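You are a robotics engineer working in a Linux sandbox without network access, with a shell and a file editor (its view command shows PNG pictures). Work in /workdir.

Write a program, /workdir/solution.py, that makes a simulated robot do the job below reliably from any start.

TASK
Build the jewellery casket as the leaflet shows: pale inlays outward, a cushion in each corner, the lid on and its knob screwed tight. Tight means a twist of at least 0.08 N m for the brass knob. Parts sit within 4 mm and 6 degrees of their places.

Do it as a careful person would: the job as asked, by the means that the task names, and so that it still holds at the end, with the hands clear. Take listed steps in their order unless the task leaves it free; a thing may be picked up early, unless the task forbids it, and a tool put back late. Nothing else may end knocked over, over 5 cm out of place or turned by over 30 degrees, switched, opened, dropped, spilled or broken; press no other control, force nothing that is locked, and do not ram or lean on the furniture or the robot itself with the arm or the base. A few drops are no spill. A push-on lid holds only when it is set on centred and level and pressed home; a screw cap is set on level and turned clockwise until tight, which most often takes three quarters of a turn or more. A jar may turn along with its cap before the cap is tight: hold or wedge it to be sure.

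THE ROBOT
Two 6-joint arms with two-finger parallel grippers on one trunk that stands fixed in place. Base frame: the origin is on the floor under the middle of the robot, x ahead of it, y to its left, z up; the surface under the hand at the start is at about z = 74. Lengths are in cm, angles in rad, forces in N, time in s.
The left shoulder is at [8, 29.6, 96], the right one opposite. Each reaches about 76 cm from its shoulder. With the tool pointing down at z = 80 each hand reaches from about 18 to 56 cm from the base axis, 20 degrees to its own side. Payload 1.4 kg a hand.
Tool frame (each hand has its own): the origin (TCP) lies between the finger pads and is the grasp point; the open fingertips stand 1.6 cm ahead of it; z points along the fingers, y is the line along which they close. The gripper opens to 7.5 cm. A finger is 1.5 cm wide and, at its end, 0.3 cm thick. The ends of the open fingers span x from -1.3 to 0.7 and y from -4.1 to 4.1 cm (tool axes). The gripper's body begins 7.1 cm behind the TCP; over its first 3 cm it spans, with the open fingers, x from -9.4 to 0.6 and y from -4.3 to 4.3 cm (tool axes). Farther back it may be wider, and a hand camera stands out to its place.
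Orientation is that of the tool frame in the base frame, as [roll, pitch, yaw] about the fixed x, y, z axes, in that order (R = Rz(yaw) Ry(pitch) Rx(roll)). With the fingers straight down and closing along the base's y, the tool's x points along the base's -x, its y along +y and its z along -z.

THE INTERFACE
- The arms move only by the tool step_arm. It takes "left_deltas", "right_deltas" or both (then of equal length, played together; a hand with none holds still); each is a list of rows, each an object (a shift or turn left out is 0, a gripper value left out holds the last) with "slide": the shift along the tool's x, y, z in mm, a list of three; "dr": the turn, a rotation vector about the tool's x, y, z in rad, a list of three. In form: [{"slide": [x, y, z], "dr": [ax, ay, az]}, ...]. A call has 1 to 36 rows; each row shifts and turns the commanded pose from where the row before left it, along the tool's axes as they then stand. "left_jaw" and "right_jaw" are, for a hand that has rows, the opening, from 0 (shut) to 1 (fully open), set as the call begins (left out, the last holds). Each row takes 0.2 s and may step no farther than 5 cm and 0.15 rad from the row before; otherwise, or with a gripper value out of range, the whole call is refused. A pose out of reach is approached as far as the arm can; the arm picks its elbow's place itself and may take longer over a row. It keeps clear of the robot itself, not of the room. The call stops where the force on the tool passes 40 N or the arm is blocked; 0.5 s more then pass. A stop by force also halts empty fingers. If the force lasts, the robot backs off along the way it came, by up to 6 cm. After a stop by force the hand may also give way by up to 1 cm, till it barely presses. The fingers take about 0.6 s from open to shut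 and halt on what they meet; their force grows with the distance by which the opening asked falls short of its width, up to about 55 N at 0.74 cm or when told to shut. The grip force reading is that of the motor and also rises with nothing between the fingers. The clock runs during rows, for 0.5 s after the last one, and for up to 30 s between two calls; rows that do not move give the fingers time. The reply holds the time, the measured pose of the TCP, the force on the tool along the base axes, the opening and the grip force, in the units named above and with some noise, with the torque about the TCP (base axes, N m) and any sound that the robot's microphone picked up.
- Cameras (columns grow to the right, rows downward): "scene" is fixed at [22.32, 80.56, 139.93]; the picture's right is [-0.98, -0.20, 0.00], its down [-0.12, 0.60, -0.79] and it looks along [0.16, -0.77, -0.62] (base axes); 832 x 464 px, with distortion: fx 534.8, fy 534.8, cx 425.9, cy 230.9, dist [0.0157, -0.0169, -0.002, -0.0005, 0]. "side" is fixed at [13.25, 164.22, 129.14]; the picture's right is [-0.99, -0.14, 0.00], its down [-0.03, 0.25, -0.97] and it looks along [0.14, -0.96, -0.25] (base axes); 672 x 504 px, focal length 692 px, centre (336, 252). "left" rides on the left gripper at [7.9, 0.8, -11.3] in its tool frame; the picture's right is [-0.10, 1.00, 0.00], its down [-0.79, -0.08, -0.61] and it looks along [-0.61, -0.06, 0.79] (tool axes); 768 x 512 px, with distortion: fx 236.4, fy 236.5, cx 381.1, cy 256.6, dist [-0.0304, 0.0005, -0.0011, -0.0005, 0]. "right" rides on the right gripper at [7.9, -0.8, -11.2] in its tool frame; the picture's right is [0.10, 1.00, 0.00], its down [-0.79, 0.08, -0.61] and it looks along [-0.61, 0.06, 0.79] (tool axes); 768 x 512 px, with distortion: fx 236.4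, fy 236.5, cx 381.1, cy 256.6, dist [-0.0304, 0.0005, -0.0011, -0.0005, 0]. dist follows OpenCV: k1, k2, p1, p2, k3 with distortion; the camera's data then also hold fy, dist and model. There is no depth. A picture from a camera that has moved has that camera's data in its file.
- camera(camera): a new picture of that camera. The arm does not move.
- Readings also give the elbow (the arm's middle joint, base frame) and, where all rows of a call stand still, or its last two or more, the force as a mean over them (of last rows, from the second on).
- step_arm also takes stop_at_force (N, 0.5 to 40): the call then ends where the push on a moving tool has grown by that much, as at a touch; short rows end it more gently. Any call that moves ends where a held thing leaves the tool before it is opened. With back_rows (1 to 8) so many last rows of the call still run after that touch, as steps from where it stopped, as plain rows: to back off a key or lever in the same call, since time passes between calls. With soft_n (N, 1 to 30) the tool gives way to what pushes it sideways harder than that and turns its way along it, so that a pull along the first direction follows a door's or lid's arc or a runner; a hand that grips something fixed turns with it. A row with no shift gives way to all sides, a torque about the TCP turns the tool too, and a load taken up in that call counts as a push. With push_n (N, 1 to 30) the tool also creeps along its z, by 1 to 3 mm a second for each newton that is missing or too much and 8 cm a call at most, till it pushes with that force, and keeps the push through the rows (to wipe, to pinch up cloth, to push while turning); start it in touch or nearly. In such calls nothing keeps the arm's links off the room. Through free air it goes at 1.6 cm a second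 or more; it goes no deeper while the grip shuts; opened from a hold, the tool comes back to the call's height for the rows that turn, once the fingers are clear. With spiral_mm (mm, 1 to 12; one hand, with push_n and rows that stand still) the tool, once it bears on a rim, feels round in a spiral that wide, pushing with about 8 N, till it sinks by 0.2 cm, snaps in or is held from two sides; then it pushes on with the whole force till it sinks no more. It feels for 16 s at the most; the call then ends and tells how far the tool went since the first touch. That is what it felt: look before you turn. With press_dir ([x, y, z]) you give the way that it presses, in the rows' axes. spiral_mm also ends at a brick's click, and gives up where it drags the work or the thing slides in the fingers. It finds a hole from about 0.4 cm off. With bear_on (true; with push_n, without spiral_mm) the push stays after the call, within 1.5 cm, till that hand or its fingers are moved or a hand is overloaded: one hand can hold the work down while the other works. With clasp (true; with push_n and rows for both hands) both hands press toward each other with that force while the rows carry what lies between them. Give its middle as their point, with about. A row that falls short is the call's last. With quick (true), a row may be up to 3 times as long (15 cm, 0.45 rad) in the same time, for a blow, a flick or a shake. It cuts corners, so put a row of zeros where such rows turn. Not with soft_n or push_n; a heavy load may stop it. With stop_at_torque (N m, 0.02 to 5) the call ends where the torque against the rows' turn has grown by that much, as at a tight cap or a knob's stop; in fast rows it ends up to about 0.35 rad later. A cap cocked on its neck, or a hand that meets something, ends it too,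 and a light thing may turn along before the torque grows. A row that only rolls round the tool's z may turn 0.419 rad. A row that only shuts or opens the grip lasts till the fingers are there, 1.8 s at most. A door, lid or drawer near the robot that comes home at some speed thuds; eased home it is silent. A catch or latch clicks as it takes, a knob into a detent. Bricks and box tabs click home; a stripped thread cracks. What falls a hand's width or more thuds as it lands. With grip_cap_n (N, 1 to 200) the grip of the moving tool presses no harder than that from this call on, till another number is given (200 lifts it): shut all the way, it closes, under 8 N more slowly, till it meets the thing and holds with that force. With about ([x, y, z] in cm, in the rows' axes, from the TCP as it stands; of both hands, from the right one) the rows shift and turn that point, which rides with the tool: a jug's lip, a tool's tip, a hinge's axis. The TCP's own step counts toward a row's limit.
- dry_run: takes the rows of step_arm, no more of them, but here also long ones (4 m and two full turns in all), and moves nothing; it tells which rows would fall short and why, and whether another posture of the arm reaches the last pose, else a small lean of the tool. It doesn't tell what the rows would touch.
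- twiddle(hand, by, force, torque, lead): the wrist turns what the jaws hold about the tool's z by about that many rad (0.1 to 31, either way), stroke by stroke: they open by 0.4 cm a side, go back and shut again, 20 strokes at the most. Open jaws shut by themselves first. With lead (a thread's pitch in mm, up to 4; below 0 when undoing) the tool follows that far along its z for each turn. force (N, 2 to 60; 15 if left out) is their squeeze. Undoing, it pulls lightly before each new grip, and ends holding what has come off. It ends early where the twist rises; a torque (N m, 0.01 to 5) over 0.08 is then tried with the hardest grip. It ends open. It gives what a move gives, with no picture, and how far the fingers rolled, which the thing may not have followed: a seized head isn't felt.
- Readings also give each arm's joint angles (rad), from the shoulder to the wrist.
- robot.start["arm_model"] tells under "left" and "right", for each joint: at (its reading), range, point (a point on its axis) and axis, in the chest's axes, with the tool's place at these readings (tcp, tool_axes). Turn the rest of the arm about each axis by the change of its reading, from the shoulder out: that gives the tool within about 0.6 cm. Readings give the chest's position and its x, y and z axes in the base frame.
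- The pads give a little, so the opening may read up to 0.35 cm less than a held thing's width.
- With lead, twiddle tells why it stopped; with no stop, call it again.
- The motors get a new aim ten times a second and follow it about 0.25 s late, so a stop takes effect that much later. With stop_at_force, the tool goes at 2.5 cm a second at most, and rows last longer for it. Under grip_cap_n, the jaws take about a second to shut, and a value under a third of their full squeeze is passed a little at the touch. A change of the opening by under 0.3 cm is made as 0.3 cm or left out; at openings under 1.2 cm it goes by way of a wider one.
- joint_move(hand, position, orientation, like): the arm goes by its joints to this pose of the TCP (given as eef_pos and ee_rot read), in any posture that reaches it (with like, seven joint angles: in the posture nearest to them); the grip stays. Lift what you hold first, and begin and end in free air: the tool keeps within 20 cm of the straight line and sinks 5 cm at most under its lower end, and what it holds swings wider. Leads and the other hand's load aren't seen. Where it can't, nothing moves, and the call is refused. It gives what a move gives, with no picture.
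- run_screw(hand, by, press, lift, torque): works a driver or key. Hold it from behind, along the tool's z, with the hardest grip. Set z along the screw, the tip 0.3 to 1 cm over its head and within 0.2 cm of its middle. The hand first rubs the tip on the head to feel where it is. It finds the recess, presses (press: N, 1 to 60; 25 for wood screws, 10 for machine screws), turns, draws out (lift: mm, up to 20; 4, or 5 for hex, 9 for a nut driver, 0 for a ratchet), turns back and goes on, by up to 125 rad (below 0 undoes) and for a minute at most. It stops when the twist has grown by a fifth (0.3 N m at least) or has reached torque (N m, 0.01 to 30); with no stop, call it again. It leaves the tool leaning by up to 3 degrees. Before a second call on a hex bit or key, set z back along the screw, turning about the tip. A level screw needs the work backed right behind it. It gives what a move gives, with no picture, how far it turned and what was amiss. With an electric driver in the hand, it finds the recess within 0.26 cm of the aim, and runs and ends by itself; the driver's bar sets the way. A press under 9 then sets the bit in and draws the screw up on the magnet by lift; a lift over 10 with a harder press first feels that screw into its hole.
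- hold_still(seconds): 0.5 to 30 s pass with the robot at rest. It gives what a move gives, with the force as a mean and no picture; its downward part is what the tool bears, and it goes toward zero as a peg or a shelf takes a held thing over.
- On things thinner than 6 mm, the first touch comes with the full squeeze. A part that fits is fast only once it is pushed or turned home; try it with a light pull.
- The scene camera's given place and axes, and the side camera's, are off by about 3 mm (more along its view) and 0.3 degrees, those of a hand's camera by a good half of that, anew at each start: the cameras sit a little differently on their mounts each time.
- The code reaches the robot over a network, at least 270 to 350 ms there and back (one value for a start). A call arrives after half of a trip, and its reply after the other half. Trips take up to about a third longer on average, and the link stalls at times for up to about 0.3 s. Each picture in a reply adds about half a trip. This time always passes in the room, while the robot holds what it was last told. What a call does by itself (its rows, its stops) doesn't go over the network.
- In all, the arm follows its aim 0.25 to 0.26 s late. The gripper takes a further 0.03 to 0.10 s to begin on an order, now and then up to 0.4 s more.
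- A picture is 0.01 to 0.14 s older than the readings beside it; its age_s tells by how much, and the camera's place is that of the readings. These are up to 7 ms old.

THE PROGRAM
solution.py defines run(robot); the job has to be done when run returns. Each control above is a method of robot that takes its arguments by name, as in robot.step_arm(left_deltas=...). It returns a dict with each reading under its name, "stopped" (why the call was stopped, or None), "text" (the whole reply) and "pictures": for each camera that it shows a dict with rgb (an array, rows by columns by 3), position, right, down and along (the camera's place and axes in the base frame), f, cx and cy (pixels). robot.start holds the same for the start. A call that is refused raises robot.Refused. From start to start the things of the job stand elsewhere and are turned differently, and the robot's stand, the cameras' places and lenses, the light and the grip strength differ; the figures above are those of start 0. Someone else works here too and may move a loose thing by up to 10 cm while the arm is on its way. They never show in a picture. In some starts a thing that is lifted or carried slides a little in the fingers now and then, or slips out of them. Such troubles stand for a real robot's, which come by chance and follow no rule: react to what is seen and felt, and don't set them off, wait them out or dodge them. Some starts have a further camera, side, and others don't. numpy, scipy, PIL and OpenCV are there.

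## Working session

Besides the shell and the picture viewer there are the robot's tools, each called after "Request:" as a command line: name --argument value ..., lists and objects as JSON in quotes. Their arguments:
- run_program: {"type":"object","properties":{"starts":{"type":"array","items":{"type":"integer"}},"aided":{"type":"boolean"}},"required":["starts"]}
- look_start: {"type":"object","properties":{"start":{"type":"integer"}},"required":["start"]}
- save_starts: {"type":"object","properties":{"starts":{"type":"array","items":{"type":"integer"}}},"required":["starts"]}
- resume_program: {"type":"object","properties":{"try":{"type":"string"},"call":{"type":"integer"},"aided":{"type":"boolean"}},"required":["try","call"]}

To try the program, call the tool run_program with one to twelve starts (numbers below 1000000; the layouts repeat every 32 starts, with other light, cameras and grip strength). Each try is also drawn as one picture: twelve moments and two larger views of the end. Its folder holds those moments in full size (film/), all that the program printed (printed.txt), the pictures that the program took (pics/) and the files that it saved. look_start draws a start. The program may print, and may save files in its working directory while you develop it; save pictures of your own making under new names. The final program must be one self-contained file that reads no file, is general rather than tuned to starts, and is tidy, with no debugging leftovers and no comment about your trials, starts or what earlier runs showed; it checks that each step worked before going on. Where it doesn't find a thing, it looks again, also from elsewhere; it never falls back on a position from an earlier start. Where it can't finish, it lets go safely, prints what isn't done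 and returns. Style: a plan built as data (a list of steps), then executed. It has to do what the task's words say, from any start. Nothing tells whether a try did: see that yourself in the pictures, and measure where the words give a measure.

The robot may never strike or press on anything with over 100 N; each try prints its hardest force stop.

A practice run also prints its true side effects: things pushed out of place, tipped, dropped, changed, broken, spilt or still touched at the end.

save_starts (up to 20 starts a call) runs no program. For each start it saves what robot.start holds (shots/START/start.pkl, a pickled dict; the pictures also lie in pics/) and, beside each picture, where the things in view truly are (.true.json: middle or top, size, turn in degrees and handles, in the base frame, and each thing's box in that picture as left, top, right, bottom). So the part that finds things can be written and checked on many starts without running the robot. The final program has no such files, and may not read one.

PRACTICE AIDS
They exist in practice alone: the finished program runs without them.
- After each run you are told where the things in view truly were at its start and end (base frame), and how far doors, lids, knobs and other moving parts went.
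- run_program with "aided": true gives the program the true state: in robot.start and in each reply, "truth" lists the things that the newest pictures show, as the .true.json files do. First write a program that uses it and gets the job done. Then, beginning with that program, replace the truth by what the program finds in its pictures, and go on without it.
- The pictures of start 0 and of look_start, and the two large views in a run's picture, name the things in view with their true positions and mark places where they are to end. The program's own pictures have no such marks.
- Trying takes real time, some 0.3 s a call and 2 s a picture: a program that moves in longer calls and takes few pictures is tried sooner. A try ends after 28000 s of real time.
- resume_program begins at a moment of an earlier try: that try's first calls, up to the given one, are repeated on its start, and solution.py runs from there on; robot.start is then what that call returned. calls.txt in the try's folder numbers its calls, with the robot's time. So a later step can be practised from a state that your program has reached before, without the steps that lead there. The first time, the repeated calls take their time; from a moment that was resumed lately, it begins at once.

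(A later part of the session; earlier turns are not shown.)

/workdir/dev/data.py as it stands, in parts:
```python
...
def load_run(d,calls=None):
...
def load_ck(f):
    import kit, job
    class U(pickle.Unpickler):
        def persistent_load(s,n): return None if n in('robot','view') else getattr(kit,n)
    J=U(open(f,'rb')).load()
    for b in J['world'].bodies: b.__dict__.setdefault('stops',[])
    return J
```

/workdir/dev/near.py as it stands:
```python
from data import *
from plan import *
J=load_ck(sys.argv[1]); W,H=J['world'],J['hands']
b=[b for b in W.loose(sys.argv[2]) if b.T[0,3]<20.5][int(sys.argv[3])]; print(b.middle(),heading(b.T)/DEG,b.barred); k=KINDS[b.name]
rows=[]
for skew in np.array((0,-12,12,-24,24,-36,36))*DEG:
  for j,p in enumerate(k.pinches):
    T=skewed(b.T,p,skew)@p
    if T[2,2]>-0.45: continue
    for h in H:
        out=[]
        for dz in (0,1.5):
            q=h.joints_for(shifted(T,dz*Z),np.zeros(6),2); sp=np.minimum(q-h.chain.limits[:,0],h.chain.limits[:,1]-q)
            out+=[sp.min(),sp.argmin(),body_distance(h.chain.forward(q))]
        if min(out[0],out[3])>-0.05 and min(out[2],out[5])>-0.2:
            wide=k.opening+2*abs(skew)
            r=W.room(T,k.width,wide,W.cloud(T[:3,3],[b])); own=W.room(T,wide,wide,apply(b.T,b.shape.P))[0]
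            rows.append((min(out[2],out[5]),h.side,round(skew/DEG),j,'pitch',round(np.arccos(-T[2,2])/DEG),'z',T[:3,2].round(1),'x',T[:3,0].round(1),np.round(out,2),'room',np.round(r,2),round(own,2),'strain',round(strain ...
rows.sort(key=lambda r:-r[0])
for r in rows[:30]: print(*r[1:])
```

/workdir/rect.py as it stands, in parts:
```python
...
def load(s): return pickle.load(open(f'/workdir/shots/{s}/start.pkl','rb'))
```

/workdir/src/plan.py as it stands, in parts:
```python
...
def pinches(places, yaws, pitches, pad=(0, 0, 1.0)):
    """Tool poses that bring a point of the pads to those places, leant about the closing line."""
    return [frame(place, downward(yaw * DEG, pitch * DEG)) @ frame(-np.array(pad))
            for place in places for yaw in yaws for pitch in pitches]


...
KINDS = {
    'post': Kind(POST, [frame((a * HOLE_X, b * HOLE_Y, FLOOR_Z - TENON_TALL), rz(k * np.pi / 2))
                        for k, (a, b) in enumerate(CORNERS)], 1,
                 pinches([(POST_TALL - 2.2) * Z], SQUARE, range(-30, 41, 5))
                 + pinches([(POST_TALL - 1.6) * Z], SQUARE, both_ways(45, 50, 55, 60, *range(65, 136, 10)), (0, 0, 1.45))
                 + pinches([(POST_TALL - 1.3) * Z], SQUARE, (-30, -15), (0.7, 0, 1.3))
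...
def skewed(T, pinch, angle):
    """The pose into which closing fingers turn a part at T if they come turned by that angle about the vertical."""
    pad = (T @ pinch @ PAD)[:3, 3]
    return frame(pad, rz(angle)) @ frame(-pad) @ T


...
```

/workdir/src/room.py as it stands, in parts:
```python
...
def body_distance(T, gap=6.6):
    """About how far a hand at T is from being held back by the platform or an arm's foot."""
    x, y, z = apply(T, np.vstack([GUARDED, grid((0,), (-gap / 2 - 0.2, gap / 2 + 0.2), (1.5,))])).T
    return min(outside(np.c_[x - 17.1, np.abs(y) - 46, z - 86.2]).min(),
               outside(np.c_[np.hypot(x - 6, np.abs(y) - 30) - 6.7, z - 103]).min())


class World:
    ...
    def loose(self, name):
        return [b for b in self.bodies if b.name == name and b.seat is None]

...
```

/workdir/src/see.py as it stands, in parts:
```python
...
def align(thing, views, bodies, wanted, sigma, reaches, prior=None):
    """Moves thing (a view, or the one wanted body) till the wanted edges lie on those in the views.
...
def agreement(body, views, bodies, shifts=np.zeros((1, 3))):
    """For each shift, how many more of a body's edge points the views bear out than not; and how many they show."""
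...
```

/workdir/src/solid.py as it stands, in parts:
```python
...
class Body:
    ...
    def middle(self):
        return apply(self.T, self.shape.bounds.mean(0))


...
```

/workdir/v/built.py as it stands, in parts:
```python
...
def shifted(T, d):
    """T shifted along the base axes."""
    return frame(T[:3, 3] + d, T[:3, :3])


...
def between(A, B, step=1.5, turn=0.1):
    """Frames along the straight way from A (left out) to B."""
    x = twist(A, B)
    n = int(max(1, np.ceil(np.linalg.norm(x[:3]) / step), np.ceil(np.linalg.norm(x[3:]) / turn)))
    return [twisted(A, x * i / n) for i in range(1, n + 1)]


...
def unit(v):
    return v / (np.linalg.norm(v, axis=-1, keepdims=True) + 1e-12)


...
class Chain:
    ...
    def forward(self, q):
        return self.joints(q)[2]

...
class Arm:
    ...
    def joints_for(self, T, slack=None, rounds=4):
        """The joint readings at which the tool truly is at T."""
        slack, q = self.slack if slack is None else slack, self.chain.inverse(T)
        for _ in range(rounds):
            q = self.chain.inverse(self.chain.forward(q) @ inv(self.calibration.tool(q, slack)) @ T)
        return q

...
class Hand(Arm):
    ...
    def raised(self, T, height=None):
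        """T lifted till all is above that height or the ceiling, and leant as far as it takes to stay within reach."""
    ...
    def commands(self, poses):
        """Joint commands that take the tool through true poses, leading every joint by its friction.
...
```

View /workdir/v/a.png

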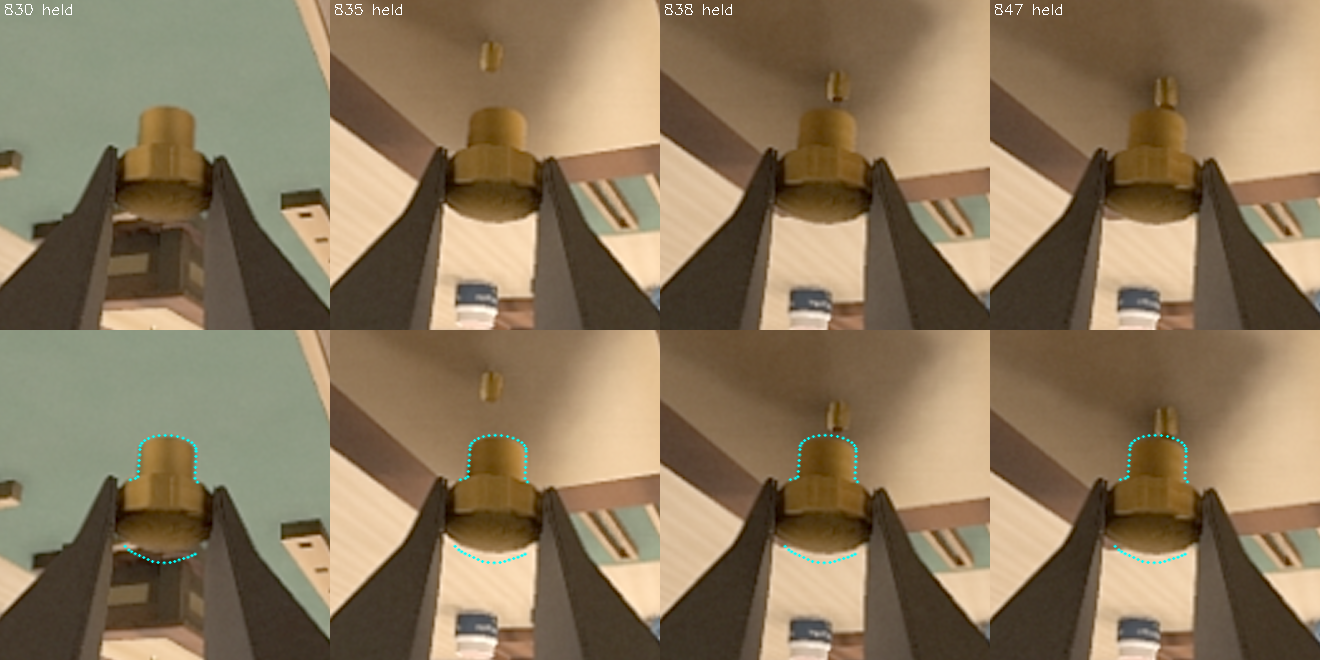

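```bash
cd /workdir && grep -v "follow\|look \|TEXT\|rebase\|scene" runs/039_start5020/notes.txt | awk -F'[][]' '$2>=806 && $2<=831' | cut -c1-170; for s in 5012 5016 5007 5008 5010 5021 5014 4997 4998; do echo -n "$s: "; awk '/CHECKPOINT knob/{f=1} /CHECKPOINT tighten/{f=0} f&&/\] (held|landed|move)/' runs/039_start$s/notes.txt | cut -c1-110 | tr '\n' '|' | sed 's/  */ /g' | cut -c1-420; echo; done
```

```text
[806] landed wish [-0.03  0.02 -0.01] seen [-1.15 -1.13 -4.24  0.15  1.68 -0.1 ] read [-1.56 -1.21 -4.57]
[807] sink -0.45 0.147 [13.  11.7  0.4]
[808] pushed 0.0
[808] sunk 0 0.528 [-0.35 -0.41  0.53 -0.08  0.13 -0.06]
[810] jaw 1.3 200 -> 1.35 0.0
[813] lid 0.439 0.439 [-0.73 -0.78  0.33  0.16  0.35 -0.47]
[813] CHECKPOINT knob
[813] choose knob 0 0 [[2.85]]
[813] move right [ 30.85 -27.2   76.35] [46.94  8.71 82.36] True 0.0 tool [  0.   -30.    64.03]
[815] jaw 3.8 200 -> 3.84 0.0
[818] inspect knob True 0.419 [0. 0. 0.] 69 [ 0.3 -0.8  0.   0.   0.   0. ]
[821] inspect knob True 0.423 [0. 0. 0.] 77 [-0.3 -0.6  0.   0.   0.   0. ]
[823] nudged 1.2 0.7 hover 0.265
[825] jaw 0 20 -> 2.4 17.1
[830] held 0.326 [-1.56 -0.18 -0.19 -0.    0.    0.  ]
5012: [987] move left [36.51 -9.67 76.32] [43.22 2.4 82.36] True 0.0 tool [ 0. -10. -32.92]|[1007] held 0.399 [ 0.01 0.3 -0. 0. 0. 0. ]|[1011] held 0.365 [ 0.41 0.09 -0.07 0. 0. 0. ]|[1014] held 0.376 [ 0. -0. -0. -0. 0. -0.]|[1018] landed [-0.63 0.08 5.22 0.56 0.76 0.16]|

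5016: [1216] move left [32.5 -3.32 76.32] [42.46 9.25 82.36] True 0.0 tool [ 0. 0. 28.82]|[1236] held 0.424 [ 0.01 0.3 0. 0. 0. -0. ]|[1240] held 0.311 [ 0.41 -0.12 -0. -0. 0. -0. ]|[1243] held 0.276 [-0. -0. -0. 0. -0. -0.]|[1248] landed [-0.61 0.36 4.88 -0.02 1.2 0. ]|

5007: [371] move left [27.46 -5.06 75.22] [36.26 9. 75.1 ] False 0.0 tool [0. 0. 0.31]|[392] held 0.328 [-0.7 0. -0.31 -0. 0. 0. ]|[396] held 0.35 [ 0. 0. -0. 0. -0. 0.]|[431] move left [51.14 21.99 77.6 ] [51.78 -2.55 76.7 ] True 0.0 tool [ 0. -30. -92.01]|[447] held 0.293 [-0.12 0.25 0.03 -0.04 -0.23 0.32]|[452] held 0.397 [-0. 0.08 -0.07 0.1 -0.1 -0.07]|[455] held 0.377 [ 0.05 -0. -0.17 0.09 -0.11 -0.05]|[462] landed wi

5008: [917] move right [54.38 -9.37 76.35] [46.27 3.19 82.36] True 0.0 tool [ 0. -30. 59.67]|[934] held 0.395 [ 0.61 0.6 0.45 -0. -0. -0. ]|[938] held 0.36 [-0.35 -0.37 0.53 -0. -0. -0. ]|[941] held 0.344 [-0.21 -0.11 0.46 0. -0. 0. ]|[949] landed [-1.13 -0.69 4.33 -0.66 0.61 0.02]|

5010: [912] move right [ 35.53 -17.16 76.32] [46.16 2.74 82.36] True 0.0 tool [ -0. -20. 57.91]|[928] held 0.36 [-0.15 -0.14 0.37 -0. 0. 0. ]|[932] held 0.337 [ 0.1 0. 0.28 -0. -0. 0. ]|[935] held 0.32 [ 0. 0. -0. 0. -0. -0.]|[940] landed [-0.05 -0.8 4.53 -0.89 0.42 -0.1 ]|

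5021: [380] move left [32.85 -4.47 75.22] [37.83 19.2 75.1 ] False 0.0 tool [ 0. 0. -0.01]|[399] held 0.211 [ 0. 0. -0. 0. 0. -0.]|[403] held 0.3 [-0. 0. -0. 0. -0. -0.]|[441] move left [49.94 32.72 77.6 ] [52.46 8.3 76.7 ] True 0.0 tool [ 0. 10. 92.38]|[457] held 0.269 [-0.07 -0.29 -0.01 -0.07 -0.05 -0.45]|[462] held 0.244 [-0.1 0.18 -0.02 0.06 0. 0.04]|[465] held 0.318 [-0.01 0.12 -0.02 -0.01 0.04 -0.05]|[472] landed wis

5014: [850] move right [55.76 -1.86 76.35] [44.91 9.22 82.36] True 0.0 tool [ 0. -40. 60.09]|[867] held 0.185 [-0.5 0.3 0.03 -0. -0. 0. ]|[872] held 0.188 [ 0.19 0. 0.23 -0. -0. -0. ]|[875] held 0.173 [-0.12 -0.26 0.1 0. -0. 0. ]|[882] landed [-0.62 -0.47 7.17 -0.37 0.85 0.01]|[885] held 0.105 [ 0.45 -0.15 0.14 0. -0. -0. ]|[903] landed [-0.45 -1.76 6.89 -0.61 0.42 -0.14]|[906] held 0.14 [ 0.25 -0. 0.31 -0. 0. 0. ]|[924] l

4997: [843] move left [ 27.43 -11.44 76.32] [46.66 3.01 82.36] True 0.0 tool [ 0. -20. -30.14]|[863] held 0.386 [-0.39 0.11 0.14 -0. 0. 0. ]|[867] held 0.34 [0.49 0.11 0.14 0. 0. 0. ]|[870] held 0.355 [ 0.34 -0.15 0.2 -0. 0. 0. ]|[879] landed [-0.77 -0.15 6.13 0.32 0.84 -0.29]|

4998: [1172] move right [ 30.46 -10.49 76.32] [44.76 -0.41 82.36] True 0.0 tool [ 0. -20. 60.]|[1189] held 0.404 [ 0.62 -0.15 0.09 0. 0. 0. ]|[1193] held 0.441 [ 0.73 -0.04 0.05 -0. -0. 0. ]|[1196] held 0.401 [ 0. -0. 0. -0. 0. -0.]|[1204] landed [-0.71 0.38 5.53 -0.82 0.69 0.12]|
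```

```bash
cd /workdir/dev && cat > kn.py <<'E'
from data import *
from work import *
for run in sys.argv[1:]:
    d=f'/workdir/runs/{run}'
    N=pickle.load(open(d+'/log.pkl','rb'))['notes']
    held=[(c,k) for c,a,k in N if a[0]=='held' and k['name']=='knob']
    cks=sorted(int(f[-8:-4]) for f in glob.glob(d+'/ck*.pkl'))
    seen=set()
    for c,k in held:
        ck=max(x for x in cks if x<=c)
        if ck in seen and run!='039_start5020' or c>850 and run=='039_start5020' and ck in seen: continue
        seen.add(ck)
        L=load_run(run,lambda x:c-2<=x<=c); V=L['views'][-2:]
        W=load_ck(f'{d}/ck{ck:04d}.pkl')['world']; b=[b for b in W.bodies if b.name=='knob'][0]; b.T=k['pose']
        ray=unit(b.middle()-V[0].T[:3,3]); T0=b.T; out=[]
        for s in np.arange(-0.9,1.3,0.3):
            b.T=shifted(T0,s*ray); align(b,V[:1],W.bodies,[b],[.1,.1,.1,.01,.01,.01],(2,))
            out.append((((b.T-T0)[:3,3]@ray)*10,agreement(b,V[:1],W.bodies)[0][0],agreement(b,V[1:],W.bodies)[0][0]))
        out=np.array(out); print(run[-4:],c,'s',out[:,0].round(),'hand',out[:,1].round(),'scene',out[:,2].round())
E
python kn.py 039_start5020 039_start5012 039_start5016 039_start5008 039_start5010 039_start5014 039_start4997 039_start4998 039_start5007 039_start5021
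```

```text
5020 830 s [-8. -5. -3.  0.  4.  6.  9. 12.] hand [12. 14. 14. 12. 15. 18. 20. 20.] scene [  2.  13.  19.  21.  19.  10. -10.  -7.]
5020 835 s [-9. -6. -3.  1.  4.  7. 10. 12.] hand [ 9.  9.  8. 11. 24. 24. 25. 26.] scene [-12. -14. -12.  -9.  16.  24.  26.  27.]
5020 838 s [-9. -6. -3.  1.  4.  7.  9. 12.] hand [ 8.  8.  8. 15. 23. 24. 25. 26.] scene [ -8. -13. -12. -12.  13.  23.  26.  21.]
5020 847 s [-9. -6. -2.  1.  4.  7.  9. 12.] hand [ 6.  6.  8. 19. 21. 22. 23. 24.] scene [ -8. -14. -11.  -8.  18.  23.  26.  25.]
5020 877 s [-9. -5. -2.  0.  3.  6.  8. 11.] hand [ 9. 13. 15. 16. 18. 17. 18. 16.] scene [ 0.  0.  0.  1.  8. 11. 15.  5.]
5020 1014 s [-8. -5. -3.  0.  3.  6.  8. 12.] hand [19. 20. 21. 21. 21. 22. 22. 21.] scene [ -4.   2.   6.   8.   9.   1.  -9. -16.]
5012 1007 s [-8. -5. -2.  0.  3.  6.  9. 11.] hand [19. 20. 20. 20. 21. 21. 22. 22.] scene [-6.  3. 11. 15. 12. -0. -0.  4.]
5016 1236 s [-8. -5. -3.  0.  3.  5.  8. 11.] hand [13. 14. 15. 15. 16. 16. 17. 18.] scene [12. 16. 20. 20. 22. 23. 17.  8.]
5008 934 s [-8. -5. -3.  0.  3.  5.  8. 12.] hand [13. 21. 23. 24. 24. 25. 24. 17.] scene [ -1.   6.  10.  11.  12.   3.  -7. -11.]
5010 928 s [-9. -6. -3.  1.  3.  6.  9. 11.] hand [10. 11. 15. 19. 21. 21. 21. 20.] scene [  0.   0.   0.   9.   4.  -9. -13. -15.]
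5014 867 s [-9. -5. -2.  0.  4.  7.  9. 12.] hand [ 9. 10. 10. 14. 19. 22. 23. 25.] scene [0. 0. 0. 0. 0. 0. 0. 0.]
4997 863 s [-8. -5. -2.  1.  3.  6.  9. 11.] hand [18. 21. 22. 23. 23. 23. 22. 22.] scene [5. 4. 4. 3. 3. 3. 3. 3.]
4998 1189 s [-8. -5. -2.  0.  3.  6.  8. 11.] hand [10. 21. 22. 21. 21. 21. 22. 23.] scene [  0.   3.   6.  12.   4. -11. -17. -19.]
5007 392 s [-9. -6. -3. -0.  3.  6.  9. 12.] hand [ 6.  8.  9. 11. 10. 12. 12. 12.] scene [  0.   2.   9.  12.  14.  -4. -10. -10.]
5007 1014 s [-9. -5. -2.  1.  3.  6.  9. 12.] hand [ 8. 13. 18. 19. 20. 20. 18. 18.] scene [-1.  9. 17. 22. 26. 12.  2. -5.]
5021 399 s [-9. -6. -3.  0.  3.  6.  9. 12.] hand [ 9.  9.  9.  9. 10. 10. 10. 10.] scene [ -3.  -1.   4.   2.   1.  -5. -14. -16.]
5021 1010 s [-8. -5. -2.  0.  3.  6.  9. 11.] hand [18. 20. 20. 20. 20. 21. 21. 21.] scene [ 4. 10. 10. 10. 11. 12. 11.  3.]
```

```bash
cd /workdir && grep "TROUBLE\|\] move\|CHECKPOINT\|TEXT\|inspect\|choose" runs/039_start5016/notes.txt | awk -F'[][]' '$2>=30 && $2<=520' | cut -c1-210 | head -90
```

```text
[32] CHECKPOINT post
[32] choose post 0 2 [[1.48 1.39 1.38  inf]
[32] move right [25.23 -1.01 78.21] [46.13  1.41 75.45] True 0.0 tool [  0.   -15.    90.05]
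[39] inspect post True 0.308 [-1. -1.  0.] 62 [ 0.35  0.34 -0.01 -0.02 -0.    3.03]
[41] inspect post True 0.247 [-1. -1. -0.] 64 [-0.48 -0.26  0.01  0.01  0.    0.68]
[95] CHECKPOINT post
[95] choose post 0 2 [[ 1.62  3.5  16.13]
[95] move left [18.53 -0.69 77.1 ] [46.12 17.41 75.45] True -24.0 tool [ 0.   15.   90.05]
[102] inspect post True 0.125 [-1. -1.  0.] 64 [ 0.17 -0.57  0.23 -0.02 -0.01 -0.82]
[104] TEXT ["left hand out of reach, approached as far as the arm can: row 2 (row 2: the arm would meet the robot's body; short by 0.4 cm and 0.0 rad)"]
[104] TROUBLE the left arm was stopped: out of reach
[107] CHECKPOINT post
[107] choose post 0 0 [[ 1.62  3.47 16.84]
[107] move left [29.29 23.8  78.23] [46.12 17.41 75.45] True 0.0 tool [ 0.    5.   90.05]
[112] inspect post True 0.384 [-1. -1.  0.] 67 [ 0.23 -0.07 -0.01 -0.03 -0.02  0.53]
[114] inspect post True 0.363 [-1. -1.  0.] 67 [ 0.06  0.07 -0.01 -0.02  0.01  0.56]
[151] CHECKPOINT post
[151] choose post 0 0 [[ 0.82 17.3 ]
[151] move right [ 26.43 -13.51  78.2 ] [34.93  1.4  75.45] True 0.0 tool [ 0.    0.   90.05]
[158] inspect post True 0.351 [-1. -1. -0.] 67 [ 0.11 -0.19 -0.01 -0.   -0.    1.21]
[161] inspect post True 0.311 [-1. -1. -0.] 65 [ 0.25 -0.06 -0.   -0.    0.    0.06]
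[197] CHECKPOINT post
[197] choose post 0 0 [[15.44]]
[197] move right [18.55 -0.74 77.12] [34.92 17.4  75.45] True -24.0 tool [   0.     15.   -179.95]
[202] inspect post False 0.018 [-1. -1.  0.] 42 [ 0.02  0.04 -0.01  0.01 -0.01  1.78]
[202] TROUBLE the post is not where it was seen
[204] CHECKPOINT post
[233] choose post 0 0 [[16.01]]
[233] move right [18.56 -0.74 77.11] [34.92 17.4  75.45] True -24.0 tool [   0.     15.   -179.95]
[240] inspect post True 0.15 [-1. -1.  0.] 72 [-0.19  0.26 -0.   -0.03 -0.02  1.15]
[241] TEXT ["right hand would fall short: row 2, 3 (row 2: the arm would meet the robot's body; short by 0.5 cm and 0.0 rad; no clear posture reaches the last pose from here; it does with the tool turned by [0.
[241] TROUBLE the right arm would not be let there
[243] CHECKPOINT post
[243] choose post 0 0 [[20.16]]
[243] move right [18.54 -0.71 77.11] [34.92 17.4  75.45] True -24.0 tool [   0.     30.   -179.95]
[246] TEXT ["right hand would fall short: row 4, 5 (row 4: the arm would meet the robot's body; short by 0.3 cm and 0.017 rad; no clear posture reaches the last pose from here; it does with the tool turned by [
[246] TROUBLE the right arm would not be let there
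[248] CHECKPOINT post
[248] choose post 0 0 [[inf]]
[248] move left [18.54 -0.71 77.11] [25.03 -4.1  75.1 ] False -24.0 tool [  0.    15.   -44.95]
[253] TEXT ["left hand would fall short: row 19 (row 19: the arm would meet the robot's body; short by 0.4 cm and 0.0 rad; no clear posture reaches the last pose from here; it does with the tool turned by [0.03
[253] TROUBLE the left arm would not be let there
[254] CHECKPOINT post
[254] choose post 0 0 [[inf]]
[254] move left [18.54 -0.71 77.11] [ 32.05 -19.1   75.1 ] False -24.0 tool [ 0.   30.   45.05]
[257] TEXT ["left hand would fall short: row 19 (row 19: the arm would meet the robot's body; short by 0.4 cm and 0.0 rad; no clear posture reaches the last pose from here; it does with the tool turned by [0.19
[257] TROUBLE the left arm would not be let there
[258] CHECKPOINT post
[258] choose post 0 0 [[inf]]
[258] CHECKPOINT mat
[315] CHECKPOINT post
[315] choose post 0 0 [[16.84]]
[315] move right [18.54 -0.71 77.12] [37.02 17.37 75.45] True -24.0 tool [  0.    15.   178.82]
[322] inspect post True 0.116 [-1. -1.  0.] 79 [-0.11 -0.35 -0.01 -0.03 -0.03  0.76]
[323] TEXT ["right hand would fall short: row 2, 3 (row 2: the arm would meet the robot's body; short by 0.6 cm and 0.0 rad; no clear posture reaches the last pose from here; it does with the tool turned by [0.
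[323] TROUBLE the right arm would not be let there
[325] CHECKPOINT post
[325] choose post 0 0 [[19.44]]
[325] move right [18.53 -0.74 77.12] [37.02 17.37 75.45] True -24.0 tool [  0.    30.   178.82]
[330] inspect post True -0.196 [-1. -1.  0.] 50 [ 4.5 -4.5  0.   0.   0.   0. ]
[331] TEXT ["right hand would fall short: row 2, 3 (row 2: the arm would meet the robot's body; short by 0.8 cm and 0.0 rad; no clear posture reaches the last pose from here; it does with the tool turned by [0.
[331] TROUBLE the right arm would not be let there
[333] CHECKPOINT post
[333] choose post 0 0 [[inf]]
[333] move left [18.53 -0.74 77.12] [26.18 -4.42 75.1 ] False -24.0 tool [ 0.   15.   43.82]
[338] TEXT ["left hand would fall short: row 18 (row 18: the arm would meet the robot's body; short by 0.4 cm and 0.0 rad; no clear posture reaches the last pose from here; it does with the tool turned by [0.40
[338] TROUBLE the left arm would not be let there
[339] CHECKPOINT post
[339] choose post 0 0 [[inf]]
[339] move left [18.53 -0.74 77.12] [ 33.56 -10.07  75.1 ] False -24.0 tool [-0.   30.   43.82]
[342] TEXT ["left hand would fall short: row 19 (row 19: the arm would meet the robot's body; short by 0.4 cm and 0.0 rad; no clear posture reaches the last pose from here; it does with the tool turned by [0.19
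[342] TROUBLE the left arm would not be let there
[343] CHECKPOINT post
[343] choose post 0 0 [[inf]]
[371] TROUBLE no post is found that a hand can bring to its place
[372] CHECKPOINT post
[372] choose post 0 0 [[16.91]]
[372] move right [18.54 -0.68 77.12] [37.02 17.37 75.45] True -24.0 tool [  0.    15.   178.82]
[379] inspect post True 0.116 [-1. -1.  0.] 79 [-0.1  -0.62 -0.   -0.03 -0.02  1.71]
[380] TEXT ["right hand would fall short: row 2, 3 (row 2: the arm would meet the robot's body; short by 0.7 cm and 0.017 rad; no clear posture reaches the last pose from here; it does with the tool turned by [
[380] TROUBLE the right arm would not be let there
[382] CHECKPOINT post
[382] choose post 0 0 [[19.88]]
[382] move right [18.53 -0.74 77.12] [37.02 17.37 75.45] True -24.0 tool [  0.    30.   178.82]
[385] TEXT ["right hand would fall short: row 5 (row 5: the arm would meet the robot's body; short by 0.3 cm and 0.017 rad; no clear posture reaches the last pose from here; it does with the tool turned by [0.0
[385] TROUBLE the right arm would not be let there
[387] CHECKPOINT post
[387] choose post 0 0 [[inf]]
[387] move left [18.53 -0.74 77.12] [26.18 -4.42 75.1 ] False -24.0 tool [ 0.   15.   43.82]
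[393] TEXT ["left hand out of reach, approached as far as the arm can: row 19 (row 19: the arm would meet the robot's body; short by 0.4 cm and 0.0 rad)"]
```

```bash
cd /workdir && grep "TROUBLE\|\] move\|CHECKPOINT\|TEXT\|inspect\|choose\|held\|jaw" runs/039_start5016/notes.txt | awk -F'[][]' '$2>=393 && $2<=520' | cut -c1-200 | head -40; grep TEXT runs/039_start5016/notes.txt | sed -n '2,5p' | cut -c100-400; cd dev; python near.py /workdir/runs/039_start5016/ck0315.pkl post 0 | cut -c1-220
```

```text
[393] TEXT ["left hand out of reach, approached as far as the arm can: row 19 (row 19: the arm would meet the robot's body; short by 0.4 cm and 0.0 rad)"]
[393] TROUBLE the left arm was stopped: out of reach
[396] CHECKPOINT post
[396] choose post 0 0 [[inf]]
[396] move left [18.53 -0.74 77.12] [26.18 -4.42 75.1 ] False -24.0 tool [ 0.   15.   43.82]
[398] jaw 4.138 200 -> 4.09 0.1
[401] inspect post True 0.091 [-1. -1.  0.] 62 [ 0.2   0.18 -0.01  0.01 -0.01  0.06]
[404] inspect post True 0.027 [-1. -1.  0.] 52 [ 0.19 -0.11 -0.01 -0.01 -0.    0.63]
[405] TEXT ["left hand would fall short: row 2, 3, 4 (row 2: the arm would meet the robot's body; short by 0.3 cm and 0.0 rad; no clear posture reaches the last pose from here; it does with the tool t
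[405] TROUBLE the left arm would not be let there
[407] CHECKPOINT post
[407] choose post 0 0 [[inf]]
[407] move left [18.55 -0.73 77.12] [ 33.56 -10.07  75.1 ] False -24.0 tool [-0.   30.   43.82]
[409] jaw 4.138 200 -> 4.09 0.1
[412] inspect post True 0.102 [-1. -1.  0.] 56 [ 0.26 -0.43 -0.    0.02 -0.01 -0.58]
[413] TEXT ["left hand would fall short: row 2 (row 2: the arm would meet the robot's body; short by 0.4 cm and 0.0 rad; no clear posture reaches the last pose from here; it does with the tool turned 
[413] TROUBLE the left arm would not be let there
[415] CHECKPOINT post
[415] choose post 0 0 [[inf]]
[444] TROUBLE no post is found that a hand can bring to its place
[445] CHECKPOINT post
[445] choose post 0 0 [[18.01]]
[445] move right [18.53 -0.76 77.11] [37.02 17.37 75.45] True -24.0 tool [  0.    15.   178.82]
[449] jaw 4.138 200 -> 4.09 0.0
[452] inspect post True 0.123 [-1. -1.  0.] 87 [-0.08  0.26 -0.01 -0.01 -0.01 -0.92]
[455] inspect post True 0.036 [-1. -1.  0.] 79 [ 0.34  0.03 -0.   -0.01 -0.   -0.72]
[462] jaw 0 200 -> 1.69 49.3
[468] held 0.322 [ 0.5   0.34  2.08 -0.2  -0.2   0.15]
[473] held 0.098 [ 0.7   0.05  0.18  0.   -0.01 -0.01]
[476] held 0.103 [ 0.13  0.16  0.03 -0.05 -0.24  0.03]
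[492] held 0.105 [ 0.15  0.09 -0.   -0.04 -0.12  0.02]
[505] jaw 2.6 200 -> 2.58 0.1
[516] CHECKPOINT long panel
[516] choose long panel 0 1 [[1.63 1.59]
[516] move left [47.06 33.66 77.6 ] [48.06  9.14 76.7 ] True 0.0 tool [-0.   10.   88.82]
[520] jaw 2.3 200 -> 2.3 0.0
rt by 0.5 cm and 0.0 rad; no clear posture reaches the last pose from here; it does with the tool turned by [0.192, -0.157, -0.07] rad about the base axes)"]
rt by 0.3 cm and 0.017 rad; no clear posture reaches the last pose from here; it does with the tool turned by [0.052, -0.524, 0.0] rad about the base axes)"]
 by 0.4 cm and 0.0 rad; no clear posture reaches the last pose from here; it does with the tool turned by [0.035, -0.262, 0.017] rad about the base axes)"]
 by 0.4 cm and 0.0 rad; no clear posture reaches the last pose from here; it does with the tool turned by [0.192, -0.157, -0.087] rad about the base axes)"]
[18.544 -0.706 77.123] -57.667036890588996 []
right -24 159 pitch 15 z [-0.3 -0.  -1. ] x [-1.  -0.1  0.3] [0.69 3.   0.56 0.64 3.   0.54] room [0.49 4.34] 0.66 strain 3.8 3.9
left -36 158 pitch 30 z [-0.5  0.  -0.9] x [-0.9  0.1  0.5] [0.5  3.   0.43 0.46 3.   0.43] room [0.19 4.08] 0.59 strain 4.4 4.4
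right -24 158 pitch 30 z [-0.5 -0.1 -0.9] x [-0.9 -0.1  0.5] [0.47 3.   0.43 0.43 3.   0.42] room [0.35 3.63] 0.63 strain 4.4 4.5
left -36 159 pitch 15 z [-0.3  0.  -1. ] x [-1.   0.1  0.3] [0.71 3.   0.4  0.66 3.   0.4 ] room [0.45 4.34] 0.59 strain 4.5 4.5
right -36 159 pitch 15 z [-0.3  0.  -1. ] x [-1.   0.1  0.3] [0.77 3.   0.31 0.72 3.   0.29] room [0.45 4.34] 0.59 strain 4.9 5.0
right -36 158 pitch 30 z [-0.5  0.  -0.9] x [-0.9  0.1  0.5] [0.6  3.   0.23 0.55 3.   0.21] room [0.19 4.08] 0.59 strain 5.2 5.3
left -24 159 pitch 15 z [-0.3 -0.  -1. ] x [-1.  -0.1  0.3] [0.79 3.   0.19 0.74 3.   0.19] room [0.49 4.34] 0.66 strain 5.4 5.4
left -24 158 pitch 30 z [-0.5 -0.1 -0.9] x [-0.9 -0.1  0.5] [0.64 3.   0.16 0.59 3.   0.16] room [0.35 3.63] 0.63 strain 5.5 5.6
left -36 86 pitch 55 z [-0.8  0.1 -0.6] x [-0.6  0.   0.8] [0.05 3.   0.13 0.02 3.   0.13] room [-1.21 -0.13] 0.82 strain inf inf
left -36 85 pitch 50 z [-0.8  0.  -0.6] x [-0.6  0.   0.8] [0.15 3.   0.11 0.12 3.   0.1 ] room [-0.52  0.72] 0.83 strain inf inf
left -36 84 pitch 45 z [-0.7  0.  -0.7] x [-0.7  0.   0.7] [0.25 3.   0.08 0.21 3.   0.07] room [0.33 1.59] 0.85 strain inf inf
right -24 21 pitch 0 z [-0. -0. -1.] x [-1.  -0.1  0. ] [ 0.94  3.   -0.04  0.88  3.   -0.06] room [0.32 3.44] 0.89 strain inf inf
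right -24 20 pitch 5 z [-0.1 -0.  -1. ] x [-1.  -0.1  0.1] [ 0.88  3.   -0.04  0.83  3.   -0.06] room [0.34 3.4 ] 0.89 strain inf inf
right -24 19 pitch 10 z [-0.2 -0.  -1. ] x [-1.  -0.1  0.2] [ 0.81  3.   -0.05  0.76  3.   -0.07] room [0.29 3.37] 0.89 strain inf inf
right -24 18 pitch 15 z [-0.3 -0.  -1. ] x [-1.  -0.1  0.3] [ 0.74  3.   -0.08  0.7   3.   -0.1 ] room [0.2  3.34] 0.89 strain inf inf
right -24 17 pitch 20 z [-0.3 -0.1 -0.9] x [-0.9 -0.1  0.3] [ 0.67  3.   -0.11  0.63  3.   -0.13] room [0.1  3.31] 0.89 strain inf inf
right -24 16 pitch 25 z [-0.4 -0.1 -0.9] x [-0.9 -0.1  0.4] [ 0.59  3.   -0.15  0.55  3.   -0.17] room [0.05 3.29] 0.89 strain inf inf
right -24 84 pitch 45 z [-0.7 -0.1 -0.7] x [-0.7 -0.1  0.7] [ 0.22  3.   -0.15  0.18  3.   -0.17] room [0.12 1.59] 0.77 strain inf inf
```

```bash
cd /workdir/dev && cat > ng.py <<'E'
from data import *
from plan import *
J=load_ck('/workdir/runs/039_start5016/ck0315.pkl'); W,H=J['world'],J['hands']
b=[b for b in W.loose('post')][0]; k=KINDS['post']
for h in H:
  h.permits=lambda c:True; h.gap=4.1
  for j,sk in (159,-24),(158,-24),(159,-36):
    G=skewed(b.T,k.pinches[j],sk*DEG)@k.pinches[j]
    for name,A,B in (('vertical from 88',h.raised(G,88),h.raised(G,80.7)),('vertical to goal',h.raised(G,80.7),G),('from ceiling, 0.3 aside',shifted(h.raised(G,83.3),0.3*X),h.raised(G,80.7)),('0.1 aside',shifted(h.raised(G,80.7),0.1*X),G),('0.5 aside from 88',shifted(h.raised(G,88),0.5*X),h.raised(G,80.7))):
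        h.q=h.joints_for(A); C,q,way=h.commands(between(A,B,1.0))
        print(h.side,j,sk,name,np.array([body_distance(h.chain.forward(c),4.1) for c in C]).round(2),'rest',round(body_distance(h.chain.forward(q),4.1),2),way.round(1))
E
python ng.py; cd ..; grep "follow\|look\|nudged" runs/039_start5016/notes.txt | awk -F'[][]' '$2>=317 && $2<=323 || $2>=447 && $2<=462' | cut -c1-140
```

```text
left 159 -24 vertical from 88 [ 0.59  0.06  0.05  0.03  0.02  0.   -0.01 -0.02 -0.02 -0.02] rest 0.26 [-0.   1.   1.  -1.   0.1  0. ]
left 159 -24 vertical to goal [-0.05 -0.06 -0.07 -0.07 -0.07] rest 0.25 [-0.   1.   1.  -1.   0.1  0. ]
left 159 -24 from ceiling, 0.3 aside [-0.08 -0.22 -0.31 -0.34 -0.36] rest 0.25 [-1.   1.   1.  -1.  -0.4 -1. ]
left 159 -24 0.1 aside [-0.1  -0.25 -0.34 -0.35 -0.35] rest 0.25 [-1.   1.   1.  -1.  -0.1 -1. ]
left 159 -24 0.5 aside from 88 [ 0.68  0.16  0.07 -0.02 -0.12 -0.21 -0.3  -0.37 -0.39 -0.4 ] rest 0.25 [-1.   1.   1.  -1.  -0.7 -1. ]
left 158 -24 vertical from 88 [ 0.74  0.01 -0.   -0.02 -0.04 -0.05 -0.07 -0.08 -0.09 -0.09] rest 0.25 [-0.   1.   1.  -1.   0.1  0. ]
left 158 -24 vertical to goal [-0.11 -0.13 -0.14 -0.14 -0.14] rest 0.25 [-0.   1.   1.  -1.   0.1  0. ]
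left 158 -24 from ceiling, 0.3 aside [-0.14 -0.29 -0.39 -0.43 -0.44] rest 0.24 [-1.   1.   1.  -1.  -0.9 -1. ]
left 158 -24 0.1 aside [-0.14 -0.29 -0.38 -0.41 -0.42] rest 0.24 [-1.   1.   1.  -1.  -0.3 -1. ]
left 158 -24 0.5 aside from 88 [ 0.83  0.11  0.   -0.1  -0.2  -0.28 -0.36 -0.42 -0.44 -0.45] rest 0.24 [-1.  1.  1. -1. -1. -1.]
left 159 -36 vertical from 88 [0.7  0.18 0.17 0.15 0.14 0.13 0.11 0.1  0.1  0.1 ] rest 0.37 [-0.   1.   1.  -1.   0.1  0. ]
left 159 -36 vertical to goal [0.07 0.06 0.05 0.05 0.05] rest 0.37 [-0.   1.   1.  -1.   0.1  0. ]
left 159 -36 from ceiling, 0.3 aside [ 0.06 -0.08 -0.18 -0.21 -0.23] rest 0.37 [-1.   1.   1.  -1.  -0.6 -1. ]
left 159 -36 0.1 aside [ 0.05 -0.09 -0.19 -0.21 -0.21] rest 0.37 [-1.   1.   1.  -1.  -0.2 -1. ]
left 159 -36 0.5 aside from 88 [ 0.84  0.3   0.2   0.11  0.01 -0.09 -0.18 -0.25 -0.27 -0.28] rest 0.37 [-1.   1.   1.  -1.  -0.9 -1. ]
right 159 -24 vertical from 88 [0.65 0.48 0.47 0.46 0.45 0.44 0.43 0.43 0.42 0.42] rest 0.72 [-0.   1.   1.  -1.   0.1 -0.1]
right 159 -24 vertical to goal [0.43 0.43 0.42 0.42 0.42] rest 0.75 [ 0.  1.  1. -1.  0. -0.]
right 159 -24 from ceiling, 0.3 aside [ 0.28 -0.09 -0.18 -0.21 -0.22] rest 0.45 [ 1.  1.  1. -1.  1.  1.]
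right 159 -24 0.1 aside [ 0.27  0.06 -0.14 -0.18 -0.21] rest 0.49 [ 1.  1.  1. -1.  1.  1.]
right 159 -24 0.5 aside from 88 [ 0.76  0.31  0.15  0.07 -0.01 -0.09 -0.17 -0.22 -0.23 -0.24] rest 0.43 [ 1.  1.  1. -1.  1.  1.]
right 158 -24 vertical from 88 [0.49 0.31 0.29 0.29 0.28 0.27 0.26 0.26 0.26 0.25] rest 0.58 [-0.   1.   1.  -1.   0.1 -0. ]
right 158 -24 vertical to goal [0.25 0.25 0.24 0.24 0.24] rest 0.61 [ 0.  1.  1. -1.  0. -0.]
right 158 -24 from ceiling, 0.3 aside [ 0.09 -0.23 -0.32 -0.35 -0.36] rest 0.31 [ 1.  1.  1. -1.  1.  1.]
right 158 -24 0.1 aside [ 0.1  -0.12 -0.33 -0.35 -0.35] rest 0.36 [ 1.  1.  1. -1.  1.  1.]
right 158 -24 0.5 aside from 88 [ 0.59  0.15  0.02 -0.07 -0.15 -0.22 -0.29 -0.34 -0.35 -0.36] rest 0.31 [ 1.  1.  1. -1.  1.  1.]
right 159 -36 vertical from 88 [0.58 0.33 0.32 0.31 0.3  0.3  0.29 0.28 0.28 0.28] rest 0.59 [-0.   1.   1.  -1.   0.2 -0.1]
right 159 -36 vertical to goal [0.29 0.28 0.28 0.28 0.28] rest 0.62 [-0.  1.  1. -1.  0. -0.]
right 159 -36 from ceiling, 0.3 aside [ 0.14 -0.2  -0.31 -0.34 -0.35] rest 0.34 [ 1.  1.  1. -1.  1.  1.]
right 159 -36 0.1 aside [ 0.12 -0.08 -0.26 -0.3  -0.32] rest 0.39 [ 1.   1.   1.  -1.   0.8  1. ]
right 159 -36 0.5 aside from 88 [ 0.67  0.19  0.03 -0.06 -0.14 -0.22 -0.29 -0.35 -0.37 -0.37] rest 0.32 [ 1.  1.  1. -1.  1.  1.]
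[317] follow left 15 q err [ 2.  6. -5. -5.  8.  2.]
[321] follow right 18 q err [-4. -7.  2.  4. -7. -3.]
[322] look right 0.9 810 [-0.06 -1.13 -2.34  0.04 -0.56 -0.11]
[447] follow left 12 q err [ 4. -2. -6. -5. -7.  2.]
[451] follow right 18 q err [-5. -1. -4.  2. -8. -1.]
[452] look right 0.89 782 [-0.23 -0.82 -2.08  0.05 -0.48 -0.16]
[454] follow right 3 q err [-5. -4. -1.  5. -9. -1.]
[455] look right 0.89 809 [ 0.51 -0.07  0.45  0.09 -0.03  0.17]
[457] follow right 4 q err [-8. -3. -5.  6. -9. -0.]
[460] nudged 4.0 2.2 1.5 0.4 hover 4.016
[461] look right 0.87 728 [ 1.03 -0.07  0.52  0.13  0.01 -0.19]
```

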